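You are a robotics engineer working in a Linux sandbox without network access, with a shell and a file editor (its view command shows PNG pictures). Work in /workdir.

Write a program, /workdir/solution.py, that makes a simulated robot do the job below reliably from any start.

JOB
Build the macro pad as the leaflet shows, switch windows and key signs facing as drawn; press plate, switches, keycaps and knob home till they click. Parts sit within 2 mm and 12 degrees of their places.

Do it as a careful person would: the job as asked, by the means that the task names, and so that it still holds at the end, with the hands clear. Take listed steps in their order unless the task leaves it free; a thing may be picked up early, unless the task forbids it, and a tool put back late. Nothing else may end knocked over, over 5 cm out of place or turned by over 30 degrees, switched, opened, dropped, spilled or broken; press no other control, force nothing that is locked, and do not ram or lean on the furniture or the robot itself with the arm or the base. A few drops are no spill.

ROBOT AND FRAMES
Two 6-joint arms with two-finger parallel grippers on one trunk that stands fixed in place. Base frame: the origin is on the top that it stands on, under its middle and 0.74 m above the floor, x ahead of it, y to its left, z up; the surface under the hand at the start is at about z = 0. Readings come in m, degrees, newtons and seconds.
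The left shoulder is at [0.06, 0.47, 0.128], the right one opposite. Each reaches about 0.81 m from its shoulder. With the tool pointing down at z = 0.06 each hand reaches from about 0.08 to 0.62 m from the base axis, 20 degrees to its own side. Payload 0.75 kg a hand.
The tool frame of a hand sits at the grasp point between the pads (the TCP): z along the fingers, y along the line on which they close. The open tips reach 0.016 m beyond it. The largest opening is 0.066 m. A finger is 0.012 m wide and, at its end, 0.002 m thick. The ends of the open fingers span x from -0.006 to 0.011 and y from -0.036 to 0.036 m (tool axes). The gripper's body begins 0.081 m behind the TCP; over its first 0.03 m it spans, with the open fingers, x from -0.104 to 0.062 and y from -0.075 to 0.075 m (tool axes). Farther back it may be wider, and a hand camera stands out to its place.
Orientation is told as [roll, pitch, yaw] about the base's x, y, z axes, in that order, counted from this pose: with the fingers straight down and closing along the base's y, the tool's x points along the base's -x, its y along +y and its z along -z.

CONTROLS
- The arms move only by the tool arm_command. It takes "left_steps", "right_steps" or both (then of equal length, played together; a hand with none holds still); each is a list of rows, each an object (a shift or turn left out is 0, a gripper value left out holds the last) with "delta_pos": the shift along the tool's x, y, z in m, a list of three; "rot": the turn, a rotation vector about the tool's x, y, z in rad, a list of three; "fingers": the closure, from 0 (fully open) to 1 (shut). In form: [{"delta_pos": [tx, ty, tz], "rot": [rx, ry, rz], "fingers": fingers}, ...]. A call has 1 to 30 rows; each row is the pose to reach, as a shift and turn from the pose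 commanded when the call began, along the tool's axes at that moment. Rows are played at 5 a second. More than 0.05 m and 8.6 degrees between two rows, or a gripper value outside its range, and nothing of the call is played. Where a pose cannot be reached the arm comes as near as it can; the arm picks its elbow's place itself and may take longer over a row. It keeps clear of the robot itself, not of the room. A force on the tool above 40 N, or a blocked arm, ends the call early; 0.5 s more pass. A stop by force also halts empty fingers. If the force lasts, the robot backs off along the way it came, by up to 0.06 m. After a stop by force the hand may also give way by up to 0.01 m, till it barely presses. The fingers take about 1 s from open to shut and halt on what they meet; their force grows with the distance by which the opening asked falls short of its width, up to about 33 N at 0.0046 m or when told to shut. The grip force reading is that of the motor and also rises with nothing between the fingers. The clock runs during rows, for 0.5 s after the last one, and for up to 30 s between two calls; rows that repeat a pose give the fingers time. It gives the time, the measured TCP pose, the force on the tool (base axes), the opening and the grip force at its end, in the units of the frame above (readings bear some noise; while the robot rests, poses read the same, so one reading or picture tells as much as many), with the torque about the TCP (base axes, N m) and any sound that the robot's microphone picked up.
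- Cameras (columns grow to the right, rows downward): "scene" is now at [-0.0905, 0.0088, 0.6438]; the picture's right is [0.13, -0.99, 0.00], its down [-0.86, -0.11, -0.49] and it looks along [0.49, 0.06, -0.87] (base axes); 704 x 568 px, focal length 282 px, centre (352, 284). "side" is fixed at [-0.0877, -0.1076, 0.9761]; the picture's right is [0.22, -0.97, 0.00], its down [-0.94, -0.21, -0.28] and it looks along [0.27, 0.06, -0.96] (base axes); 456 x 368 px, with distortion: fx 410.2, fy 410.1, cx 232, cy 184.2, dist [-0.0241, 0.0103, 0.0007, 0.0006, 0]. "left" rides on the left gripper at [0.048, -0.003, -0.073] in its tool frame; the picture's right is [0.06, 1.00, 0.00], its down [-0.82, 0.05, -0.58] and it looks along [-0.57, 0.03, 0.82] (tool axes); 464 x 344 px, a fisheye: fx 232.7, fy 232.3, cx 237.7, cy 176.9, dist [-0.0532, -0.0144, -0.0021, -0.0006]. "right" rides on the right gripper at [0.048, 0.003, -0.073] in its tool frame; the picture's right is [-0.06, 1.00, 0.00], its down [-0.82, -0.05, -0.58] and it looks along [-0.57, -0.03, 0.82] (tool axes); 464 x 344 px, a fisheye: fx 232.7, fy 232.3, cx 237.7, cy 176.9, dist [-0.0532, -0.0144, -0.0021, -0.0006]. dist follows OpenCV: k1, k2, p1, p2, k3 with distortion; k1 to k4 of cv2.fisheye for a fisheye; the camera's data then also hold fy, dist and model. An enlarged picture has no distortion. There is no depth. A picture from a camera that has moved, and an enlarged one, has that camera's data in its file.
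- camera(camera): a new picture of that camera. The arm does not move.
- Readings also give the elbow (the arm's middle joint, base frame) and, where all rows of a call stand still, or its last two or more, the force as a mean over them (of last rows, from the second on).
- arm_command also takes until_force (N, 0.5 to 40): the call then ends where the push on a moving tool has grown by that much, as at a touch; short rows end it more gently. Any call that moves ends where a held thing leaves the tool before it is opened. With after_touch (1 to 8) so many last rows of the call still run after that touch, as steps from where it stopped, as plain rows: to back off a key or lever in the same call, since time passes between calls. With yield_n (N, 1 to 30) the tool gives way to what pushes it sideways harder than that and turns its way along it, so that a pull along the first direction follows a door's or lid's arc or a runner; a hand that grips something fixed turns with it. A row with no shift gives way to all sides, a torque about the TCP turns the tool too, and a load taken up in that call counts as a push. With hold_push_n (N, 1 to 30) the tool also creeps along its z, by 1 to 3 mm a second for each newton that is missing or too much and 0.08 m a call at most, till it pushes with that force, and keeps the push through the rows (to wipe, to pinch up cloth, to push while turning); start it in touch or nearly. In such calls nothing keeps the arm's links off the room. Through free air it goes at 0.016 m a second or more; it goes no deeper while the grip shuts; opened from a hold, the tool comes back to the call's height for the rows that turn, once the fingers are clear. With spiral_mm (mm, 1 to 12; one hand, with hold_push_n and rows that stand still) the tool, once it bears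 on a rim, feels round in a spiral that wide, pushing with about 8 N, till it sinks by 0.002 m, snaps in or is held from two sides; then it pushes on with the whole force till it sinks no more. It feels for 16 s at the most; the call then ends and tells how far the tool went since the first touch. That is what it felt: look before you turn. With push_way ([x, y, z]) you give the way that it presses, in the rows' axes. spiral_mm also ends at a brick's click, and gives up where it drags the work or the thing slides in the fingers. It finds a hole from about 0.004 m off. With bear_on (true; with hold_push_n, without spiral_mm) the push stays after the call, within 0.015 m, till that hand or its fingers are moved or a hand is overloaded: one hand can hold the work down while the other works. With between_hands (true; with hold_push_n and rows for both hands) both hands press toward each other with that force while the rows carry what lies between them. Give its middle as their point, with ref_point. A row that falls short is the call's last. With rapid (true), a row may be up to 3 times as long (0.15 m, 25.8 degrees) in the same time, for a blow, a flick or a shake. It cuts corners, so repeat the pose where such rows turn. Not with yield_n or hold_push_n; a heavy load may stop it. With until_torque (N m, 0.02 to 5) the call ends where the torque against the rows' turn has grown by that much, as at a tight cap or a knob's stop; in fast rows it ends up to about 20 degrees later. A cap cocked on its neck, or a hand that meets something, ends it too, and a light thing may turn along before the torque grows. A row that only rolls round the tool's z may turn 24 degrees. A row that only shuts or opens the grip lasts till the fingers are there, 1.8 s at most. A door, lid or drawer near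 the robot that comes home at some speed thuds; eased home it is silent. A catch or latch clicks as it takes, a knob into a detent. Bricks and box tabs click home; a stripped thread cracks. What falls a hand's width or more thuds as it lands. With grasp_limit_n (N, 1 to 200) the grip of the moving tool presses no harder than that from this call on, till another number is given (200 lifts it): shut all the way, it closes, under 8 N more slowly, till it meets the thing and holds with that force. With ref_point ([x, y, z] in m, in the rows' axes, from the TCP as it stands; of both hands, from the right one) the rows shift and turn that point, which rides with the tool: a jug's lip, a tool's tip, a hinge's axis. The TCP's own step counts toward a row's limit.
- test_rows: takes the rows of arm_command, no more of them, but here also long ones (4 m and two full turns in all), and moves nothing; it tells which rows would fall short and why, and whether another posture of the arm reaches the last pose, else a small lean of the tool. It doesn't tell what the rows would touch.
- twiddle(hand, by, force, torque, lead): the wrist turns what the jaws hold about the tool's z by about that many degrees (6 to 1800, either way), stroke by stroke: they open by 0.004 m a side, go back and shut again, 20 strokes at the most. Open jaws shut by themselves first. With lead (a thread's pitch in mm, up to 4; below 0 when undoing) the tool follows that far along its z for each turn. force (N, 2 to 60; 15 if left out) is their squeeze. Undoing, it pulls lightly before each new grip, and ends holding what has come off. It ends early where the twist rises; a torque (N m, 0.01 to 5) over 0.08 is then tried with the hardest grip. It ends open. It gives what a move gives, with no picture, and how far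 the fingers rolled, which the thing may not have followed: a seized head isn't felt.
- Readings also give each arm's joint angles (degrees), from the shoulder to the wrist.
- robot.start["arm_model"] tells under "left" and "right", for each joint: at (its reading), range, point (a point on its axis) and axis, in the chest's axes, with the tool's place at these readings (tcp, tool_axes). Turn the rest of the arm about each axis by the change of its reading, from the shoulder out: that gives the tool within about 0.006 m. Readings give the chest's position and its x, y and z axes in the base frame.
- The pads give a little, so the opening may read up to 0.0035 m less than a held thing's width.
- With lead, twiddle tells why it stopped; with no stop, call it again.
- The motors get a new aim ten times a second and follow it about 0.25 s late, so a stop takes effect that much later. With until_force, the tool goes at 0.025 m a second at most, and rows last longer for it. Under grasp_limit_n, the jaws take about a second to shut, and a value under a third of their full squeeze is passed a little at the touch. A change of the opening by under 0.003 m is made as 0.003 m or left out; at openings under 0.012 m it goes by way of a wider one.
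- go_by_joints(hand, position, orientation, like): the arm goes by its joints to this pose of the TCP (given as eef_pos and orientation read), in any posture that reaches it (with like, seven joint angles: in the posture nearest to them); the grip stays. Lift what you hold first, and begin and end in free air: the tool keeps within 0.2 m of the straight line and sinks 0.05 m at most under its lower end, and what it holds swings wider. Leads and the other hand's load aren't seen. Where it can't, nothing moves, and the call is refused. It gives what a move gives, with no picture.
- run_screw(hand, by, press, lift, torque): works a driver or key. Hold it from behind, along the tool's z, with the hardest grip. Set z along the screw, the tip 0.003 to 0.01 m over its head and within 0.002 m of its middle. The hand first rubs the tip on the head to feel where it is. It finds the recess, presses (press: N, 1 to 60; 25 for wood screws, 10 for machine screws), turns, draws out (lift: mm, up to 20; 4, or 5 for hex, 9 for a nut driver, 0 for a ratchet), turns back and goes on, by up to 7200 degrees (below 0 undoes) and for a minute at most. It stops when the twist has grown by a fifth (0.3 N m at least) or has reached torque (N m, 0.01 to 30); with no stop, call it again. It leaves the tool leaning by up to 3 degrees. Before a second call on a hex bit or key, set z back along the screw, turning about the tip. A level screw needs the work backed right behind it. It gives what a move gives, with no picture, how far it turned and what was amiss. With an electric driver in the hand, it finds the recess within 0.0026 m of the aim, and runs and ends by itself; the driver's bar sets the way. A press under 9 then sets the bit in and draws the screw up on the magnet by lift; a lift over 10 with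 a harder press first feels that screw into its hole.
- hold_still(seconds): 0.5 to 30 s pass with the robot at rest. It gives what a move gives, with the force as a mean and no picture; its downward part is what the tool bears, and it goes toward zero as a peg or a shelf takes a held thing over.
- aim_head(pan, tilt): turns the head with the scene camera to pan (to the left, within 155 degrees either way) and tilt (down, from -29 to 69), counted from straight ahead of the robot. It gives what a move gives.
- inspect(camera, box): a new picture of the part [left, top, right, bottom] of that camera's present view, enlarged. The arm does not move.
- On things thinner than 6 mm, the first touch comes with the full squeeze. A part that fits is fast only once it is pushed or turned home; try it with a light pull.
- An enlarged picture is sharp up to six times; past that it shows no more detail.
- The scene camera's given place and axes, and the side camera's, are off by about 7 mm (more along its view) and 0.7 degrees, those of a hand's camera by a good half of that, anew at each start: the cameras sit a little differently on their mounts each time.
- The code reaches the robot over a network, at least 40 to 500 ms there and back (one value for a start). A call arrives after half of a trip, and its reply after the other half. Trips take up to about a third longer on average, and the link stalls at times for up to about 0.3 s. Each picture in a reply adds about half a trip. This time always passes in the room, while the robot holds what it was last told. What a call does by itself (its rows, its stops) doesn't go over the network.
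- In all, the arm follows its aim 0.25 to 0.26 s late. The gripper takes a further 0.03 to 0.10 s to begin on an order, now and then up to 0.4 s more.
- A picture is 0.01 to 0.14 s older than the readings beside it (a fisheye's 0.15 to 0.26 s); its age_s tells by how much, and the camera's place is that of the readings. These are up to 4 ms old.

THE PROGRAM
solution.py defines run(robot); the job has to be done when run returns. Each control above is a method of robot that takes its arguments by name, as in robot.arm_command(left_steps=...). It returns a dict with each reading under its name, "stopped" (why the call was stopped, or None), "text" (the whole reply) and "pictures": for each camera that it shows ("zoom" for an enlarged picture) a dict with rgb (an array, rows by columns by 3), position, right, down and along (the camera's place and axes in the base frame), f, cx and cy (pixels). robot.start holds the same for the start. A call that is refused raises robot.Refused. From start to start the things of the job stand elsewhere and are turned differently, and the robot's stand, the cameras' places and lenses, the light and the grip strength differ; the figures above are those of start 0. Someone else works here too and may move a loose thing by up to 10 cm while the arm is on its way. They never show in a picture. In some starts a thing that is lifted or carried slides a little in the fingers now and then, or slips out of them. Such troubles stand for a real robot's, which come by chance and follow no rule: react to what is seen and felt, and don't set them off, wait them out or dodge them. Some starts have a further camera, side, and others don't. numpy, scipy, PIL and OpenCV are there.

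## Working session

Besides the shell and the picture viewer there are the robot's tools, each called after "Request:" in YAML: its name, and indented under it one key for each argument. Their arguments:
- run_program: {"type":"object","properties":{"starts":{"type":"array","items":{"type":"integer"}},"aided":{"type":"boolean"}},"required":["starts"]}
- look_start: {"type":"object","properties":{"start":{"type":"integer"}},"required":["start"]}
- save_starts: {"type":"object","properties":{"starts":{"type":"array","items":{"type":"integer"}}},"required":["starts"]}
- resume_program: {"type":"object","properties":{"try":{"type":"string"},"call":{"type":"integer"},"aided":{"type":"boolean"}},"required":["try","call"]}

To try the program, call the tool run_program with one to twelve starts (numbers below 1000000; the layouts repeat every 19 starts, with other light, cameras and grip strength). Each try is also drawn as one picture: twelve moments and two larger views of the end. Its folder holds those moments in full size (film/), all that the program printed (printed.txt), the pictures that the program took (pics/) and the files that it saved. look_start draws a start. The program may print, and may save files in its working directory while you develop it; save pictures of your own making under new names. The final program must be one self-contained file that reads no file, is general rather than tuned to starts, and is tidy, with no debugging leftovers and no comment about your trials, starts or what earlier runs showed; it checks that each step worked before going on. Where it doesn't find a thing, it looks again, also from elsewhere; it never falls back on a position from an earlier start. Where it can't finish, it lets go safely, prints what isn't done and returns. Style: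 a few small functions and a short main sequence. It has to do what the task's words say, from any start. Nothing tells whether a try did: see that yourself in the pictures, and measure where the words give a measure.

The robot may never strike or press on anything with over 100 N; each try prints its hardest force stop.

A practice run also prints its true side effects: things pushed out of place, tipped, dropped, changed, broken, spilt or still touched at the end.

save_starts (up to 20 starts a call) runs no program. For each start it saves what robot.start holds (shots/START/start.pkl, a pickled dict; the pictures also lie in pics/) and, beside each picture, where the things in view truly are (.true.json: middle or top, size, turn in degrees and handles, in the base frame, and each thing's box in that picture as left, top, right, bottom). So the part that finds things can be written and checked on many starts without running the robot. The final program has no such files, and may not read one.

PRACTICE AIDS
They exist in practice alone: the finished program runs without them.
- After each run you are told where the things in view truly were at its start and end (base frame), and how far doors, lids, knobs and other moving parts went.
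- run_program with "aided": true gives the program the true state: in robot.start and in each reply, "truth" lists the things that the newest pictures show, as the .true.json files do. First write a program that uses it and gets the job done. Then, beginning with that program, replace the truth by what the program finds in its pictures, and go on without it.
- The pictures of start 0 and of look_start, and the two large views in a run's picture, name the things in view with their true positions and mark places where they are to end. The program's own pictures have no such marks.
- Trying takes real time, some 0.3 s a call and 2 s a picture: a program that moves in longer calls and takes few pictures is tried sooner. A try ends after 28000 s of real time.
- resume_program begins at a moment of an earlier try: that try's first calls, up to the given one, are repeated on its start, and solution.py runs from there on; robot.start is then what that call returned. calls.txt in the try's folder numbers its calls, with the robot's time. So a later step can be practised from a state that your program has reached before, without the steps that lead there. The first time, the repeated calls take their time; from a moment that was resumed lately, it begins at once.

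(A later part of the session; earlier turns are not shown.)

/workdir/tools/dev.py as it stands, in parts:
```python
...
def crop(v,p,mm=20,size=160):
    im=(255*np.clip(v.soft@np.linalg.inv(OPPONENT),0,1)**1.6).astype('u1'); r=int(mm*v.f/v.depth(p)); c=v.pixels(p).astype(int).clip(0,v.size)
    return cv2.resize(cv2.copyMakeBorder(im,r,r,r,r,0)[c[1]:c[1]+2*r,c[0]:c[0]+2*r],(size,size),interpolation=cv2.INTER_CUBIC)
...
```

View /tmp/b.png

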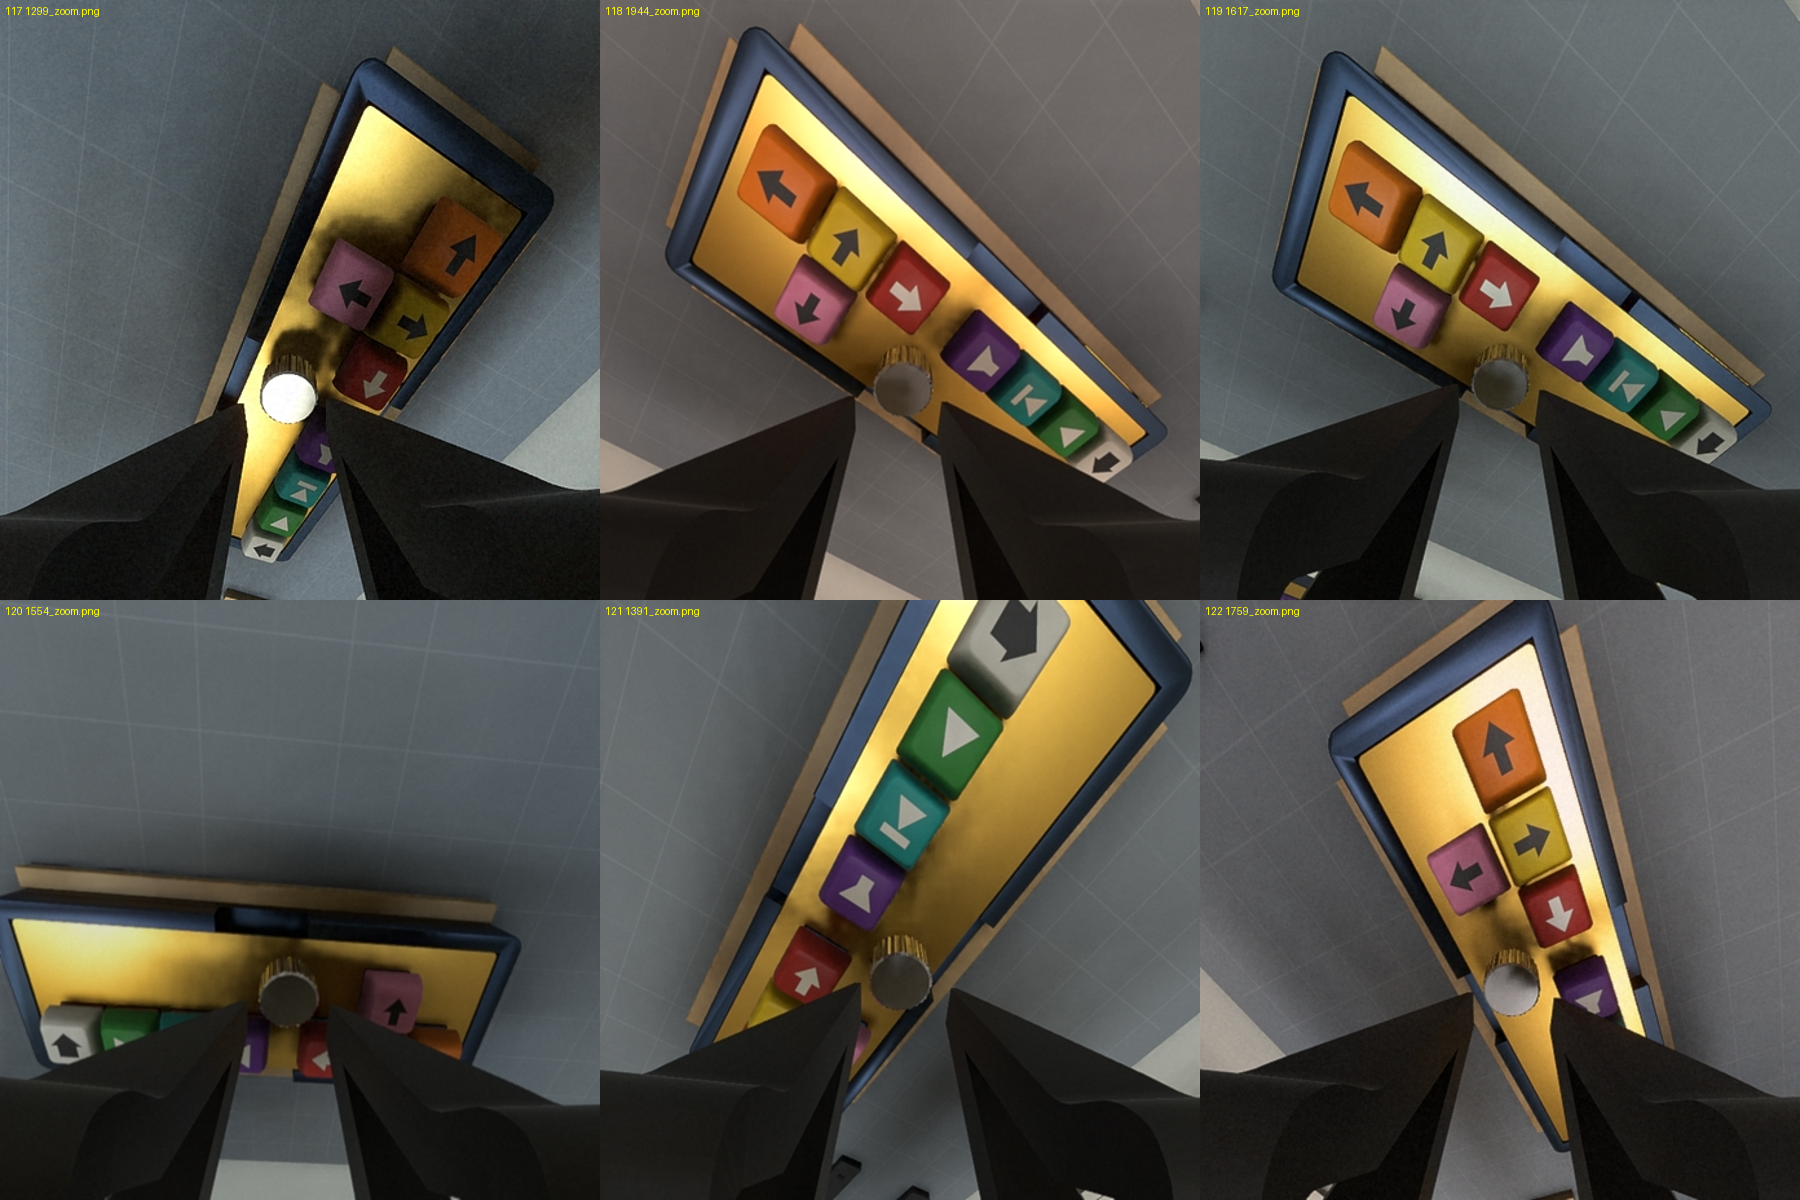

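View /tmp/c.png

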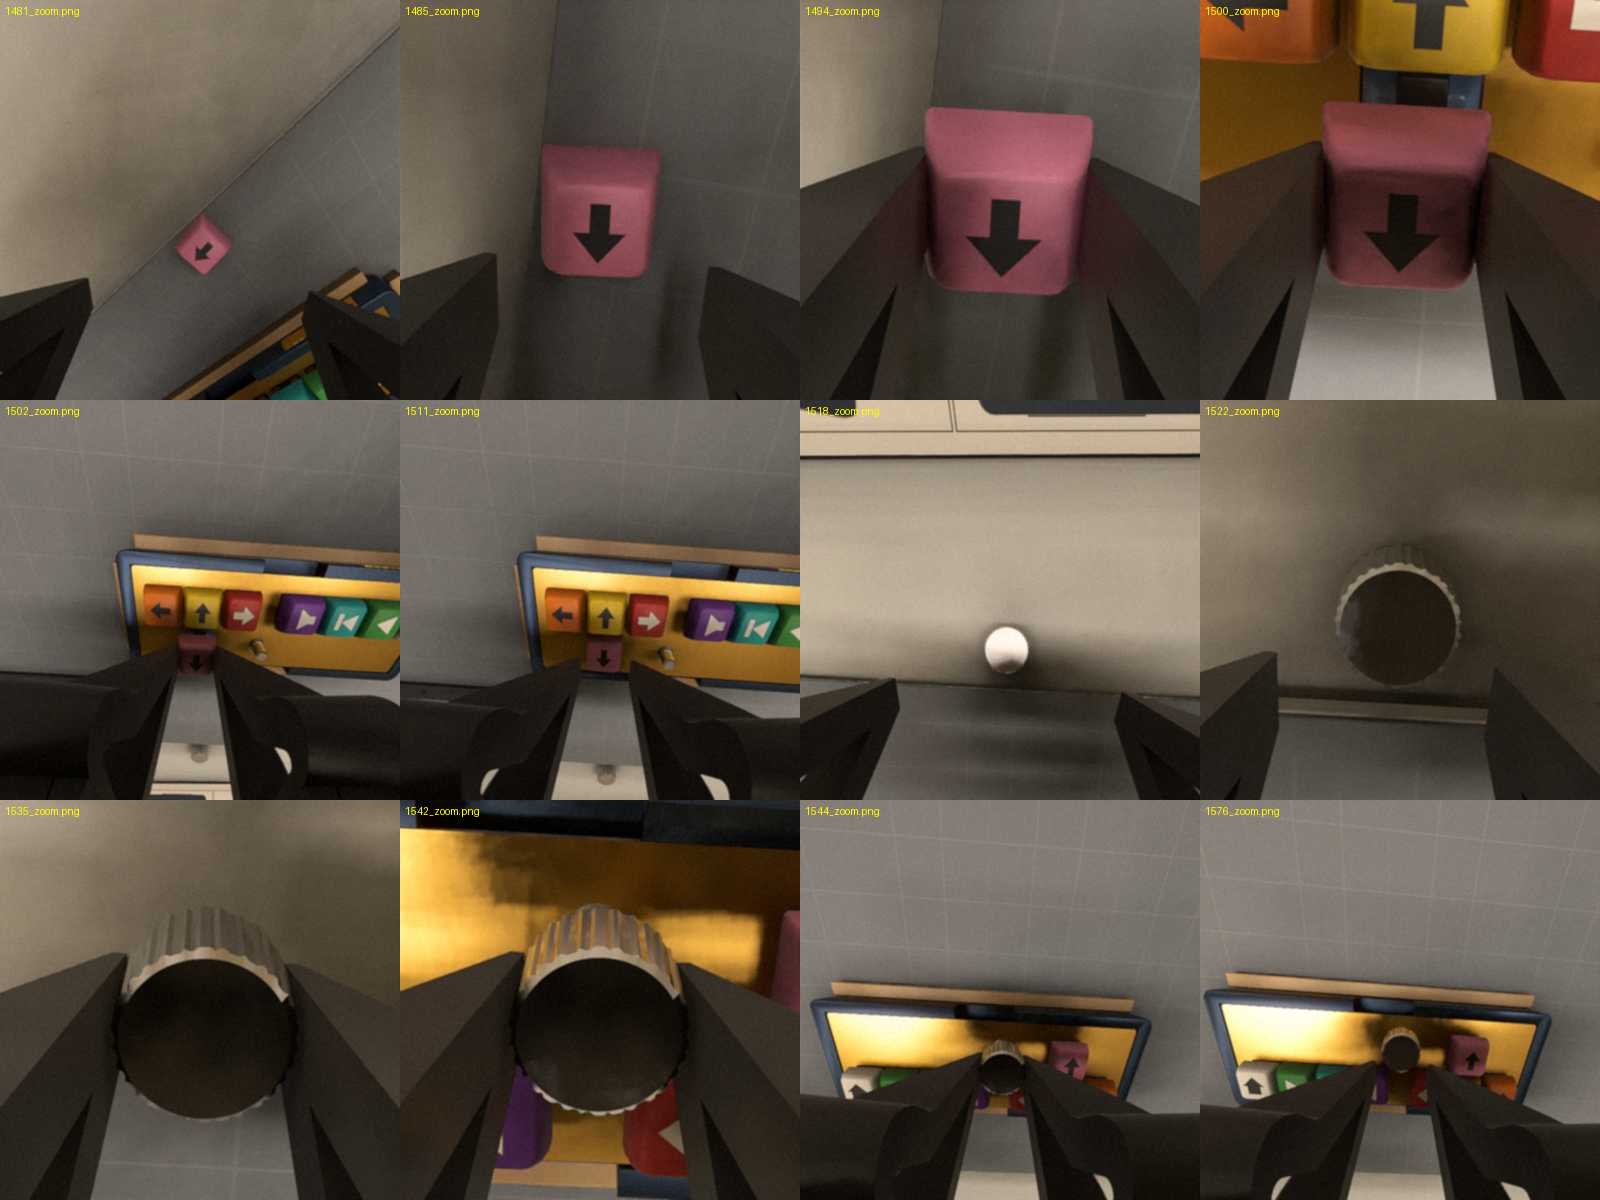

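```bash
cd /workdir; python3 - <<'EOF'
import glob,os
from PIL import Image, ImageDraw
M=Image.new('RGB',(6*300,4*300))
for r,s in enumerate((120,121)):
    d=f'/workdir/runs/051_start{s}'
    fs=sorted(glob.glob(d+'/pics/*_zoom.png'),key=lambda f:int(os.path.basename(f).split('_')[0]))[-13:-1]
    for i,f in enumerate(fs):
        im=Image.open(f).convert('RGB').resize((300,300)); ImageDraw.Draw(im).text((5,5),f'{s} '+os.path.basename(f),fill=(255,255,0)); M.paste(im,(300*(i%6),300*(i//6+2*r)))
M.save('/tmp/c.png')
M=Image.new('RGB',(4*450,3*330))
for i,s in enumerate(range(111,123)):
    f=sorted(glob.glob(f'/workdir/runs/051_start{s}/film/*.png'))[-1]
    im=Image.open(f).convert('RGB').crop((200,130,425,295)).resize((450,330),Image.LANCZOS); ImageDraw.Draw(im).text((5,5),f'{s} '+os.path.basename(f),fill=(255,0,0)); M.paste(im,(450*(i%4),330*(i//4)))
M.save('/tmp/b.png')
EOF
grep -l "Not done" runs/051_start*/printed.txt; grep -c "left the tool" runs/051_start*/printed.txt; for d in runs/051_start*; do cmp $d/solution.py solution.py; done; ls -la solution.py; grep -n "open(\|import os\|pickle\|truth" solution.py
```

```text
runs/051_start111/printed.txt:0
runs/051_start112/printed.txt:0
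runs/051_start113/printed.txt:1
runs/051_start114/printed.txt:1
runs/051_start115/printed.txt:0
runs/051_start116/printed.txt:0
runs/051_start117/printed.txt:2
runs/051_start118/printed.txt:1
runs/051_start119/printed.txt:1
runs/051_start120/printed.txt:0
runs/051_start121/printed.txt:0
runs/051_start122/printed.txt:0
-rw-r--r-- 1 agent agent 75278 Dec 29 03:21 solution.py
```

View /tmp/c.png

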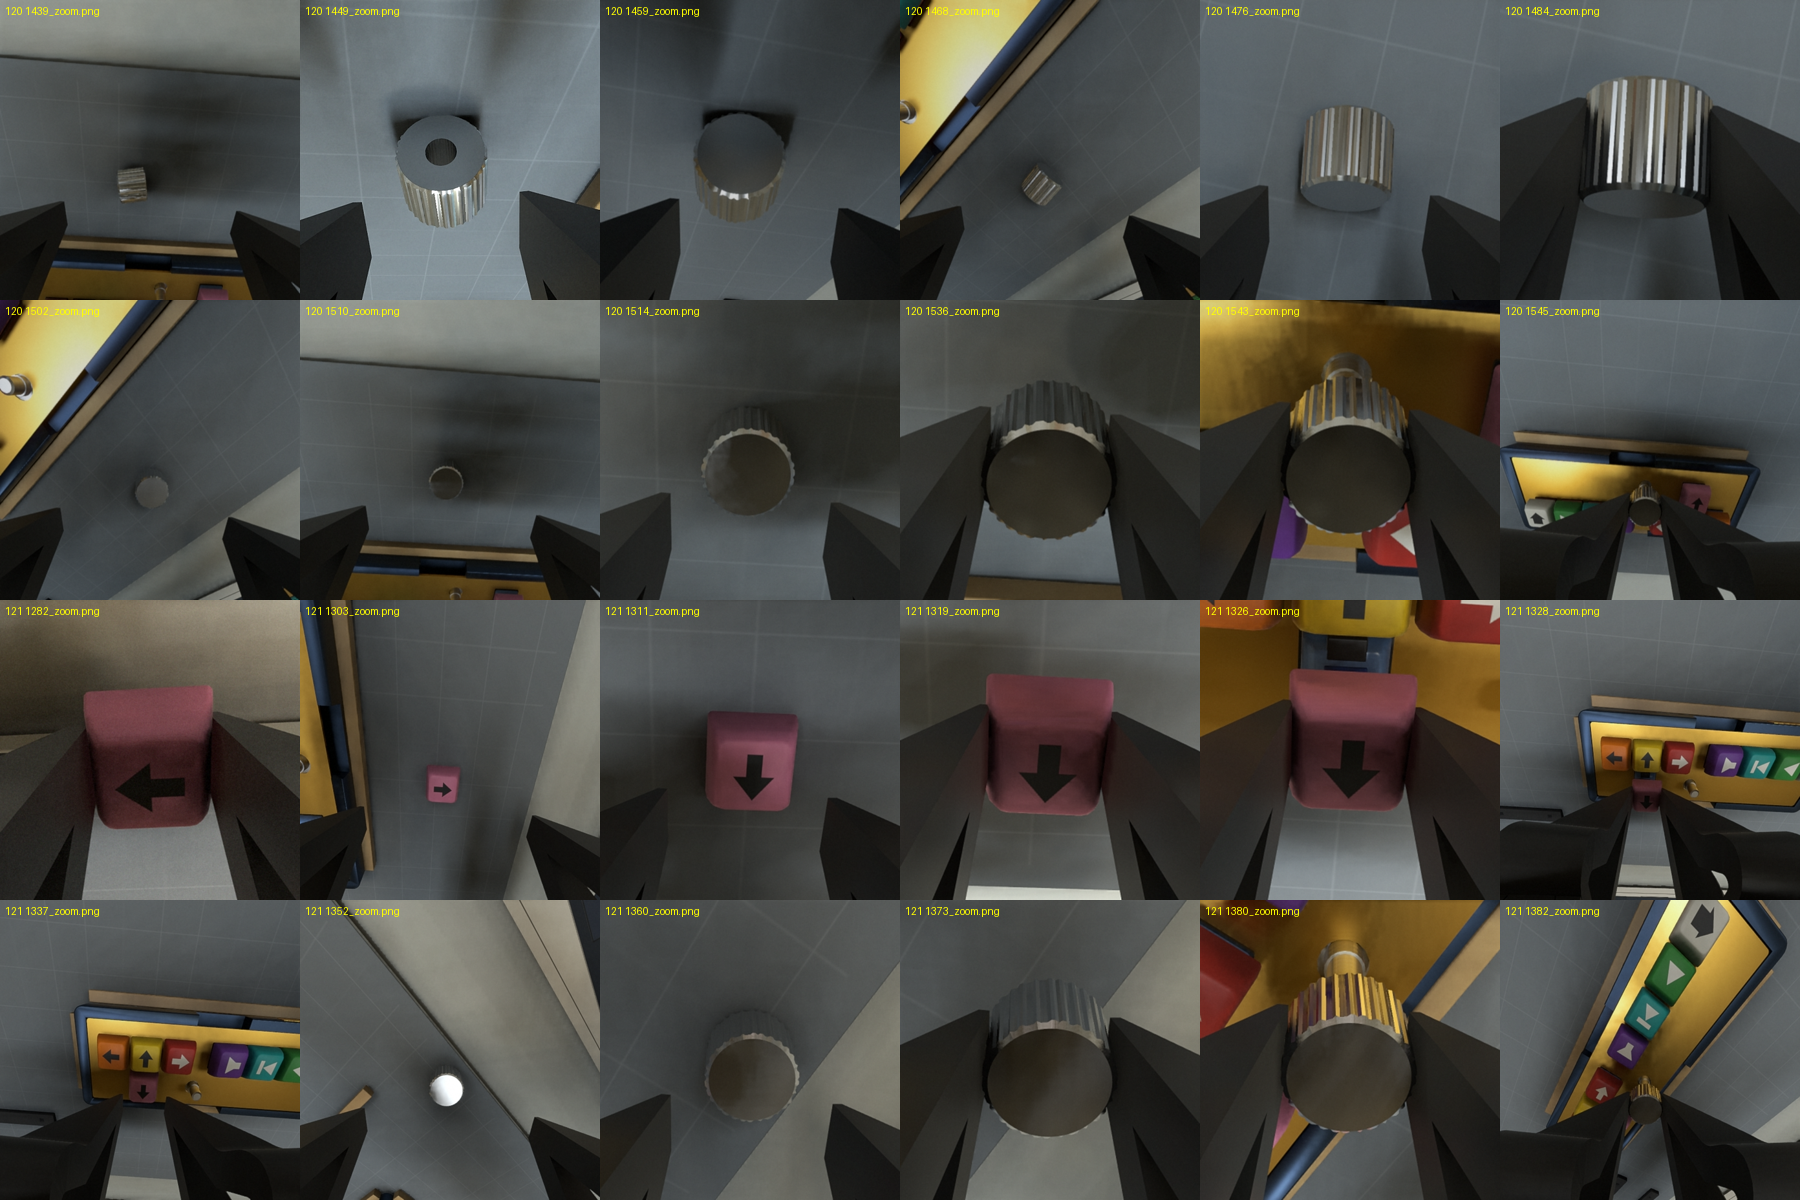

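View /tmp/b.png

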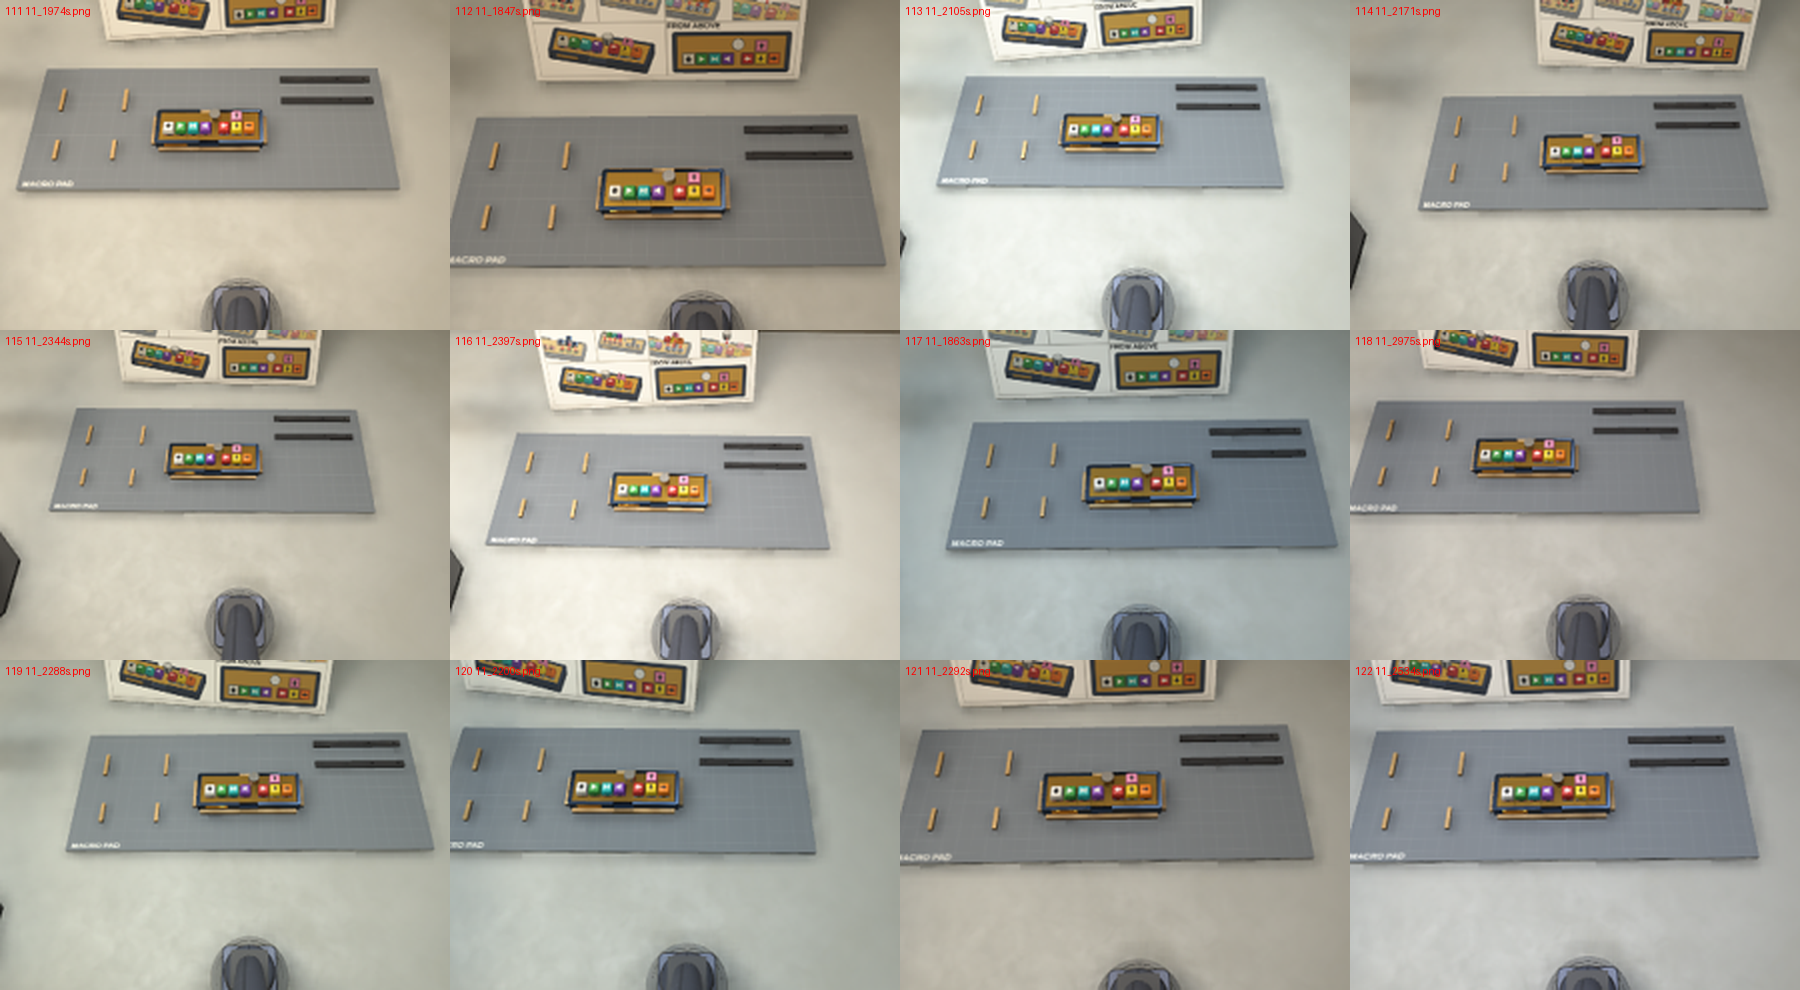

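```bash
cd /workdir; python3 - <<'EOF'
import glob,os
from PIL import Image, ImageDraw
M=Image.new('RGB',(5*340,2*340))
d='/workdir/runs/051_start120'
fs=sorted(glob.glob(d+'/pics/*_zoom.png'),key=lambda f:int(os.path.basename(f).split('_')[0]))[-26:-16]
for i,f in enumerate(fs):
    im=Image.open(f).convert('RGB').resize((340,340)); ImageDraw.Draw(im).text((5,5),os.path.basename(f),fill=(255,255,0)); M.paste(im,(340*(i%5),340*(i//5)))
M.save('/tmp/c.png')
EOF
cat runs/051_start*/calls.txt | sed 's/^[0-9]* [0-9.]* s //' | sort | uniq -c | sort -rn | head -20
```

```text
  10926 go_by_joints
   2842 arm_command
   2263 inspect
   2002 hold_still
     12 camera
     12 aim_head
```

View /tmp/c.png

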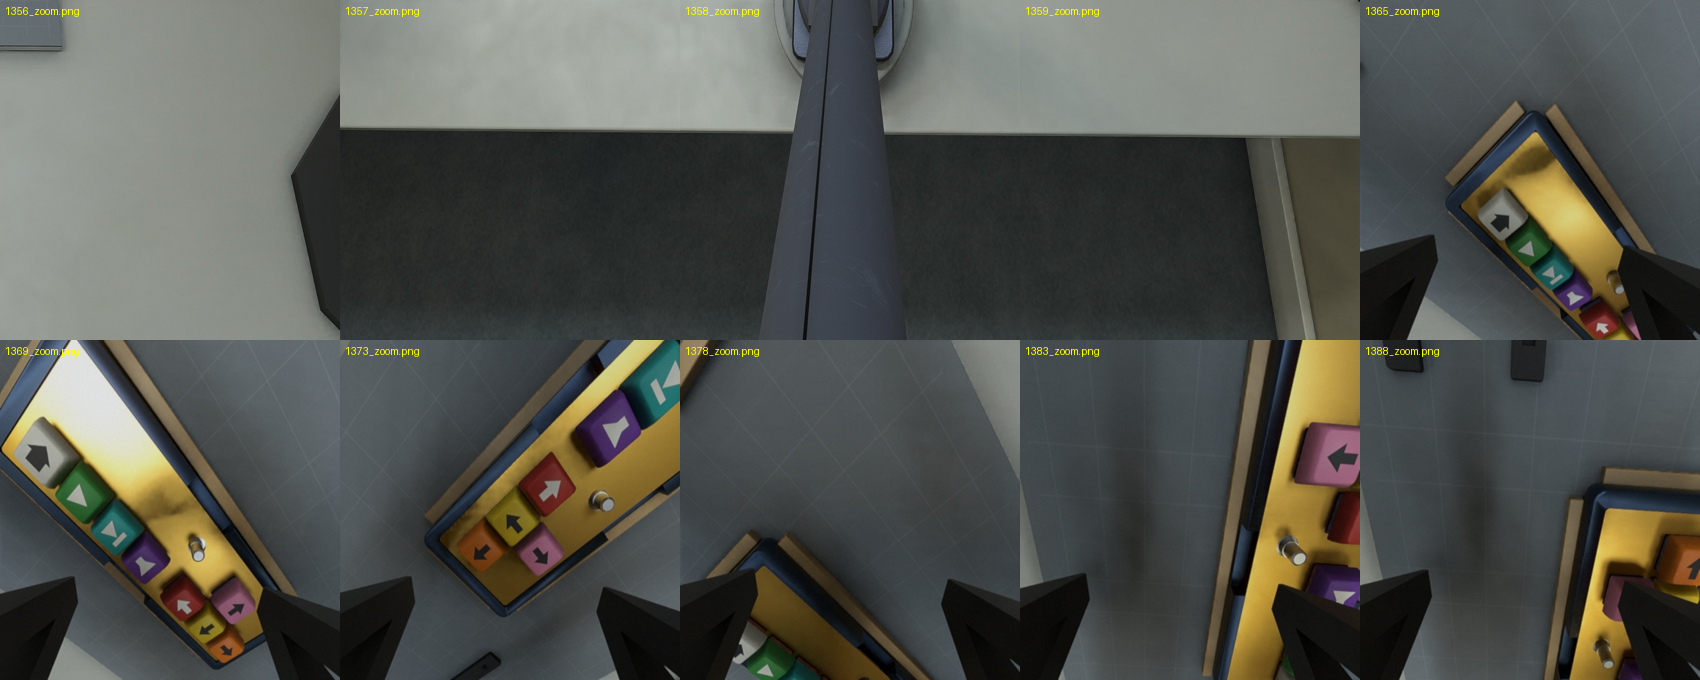

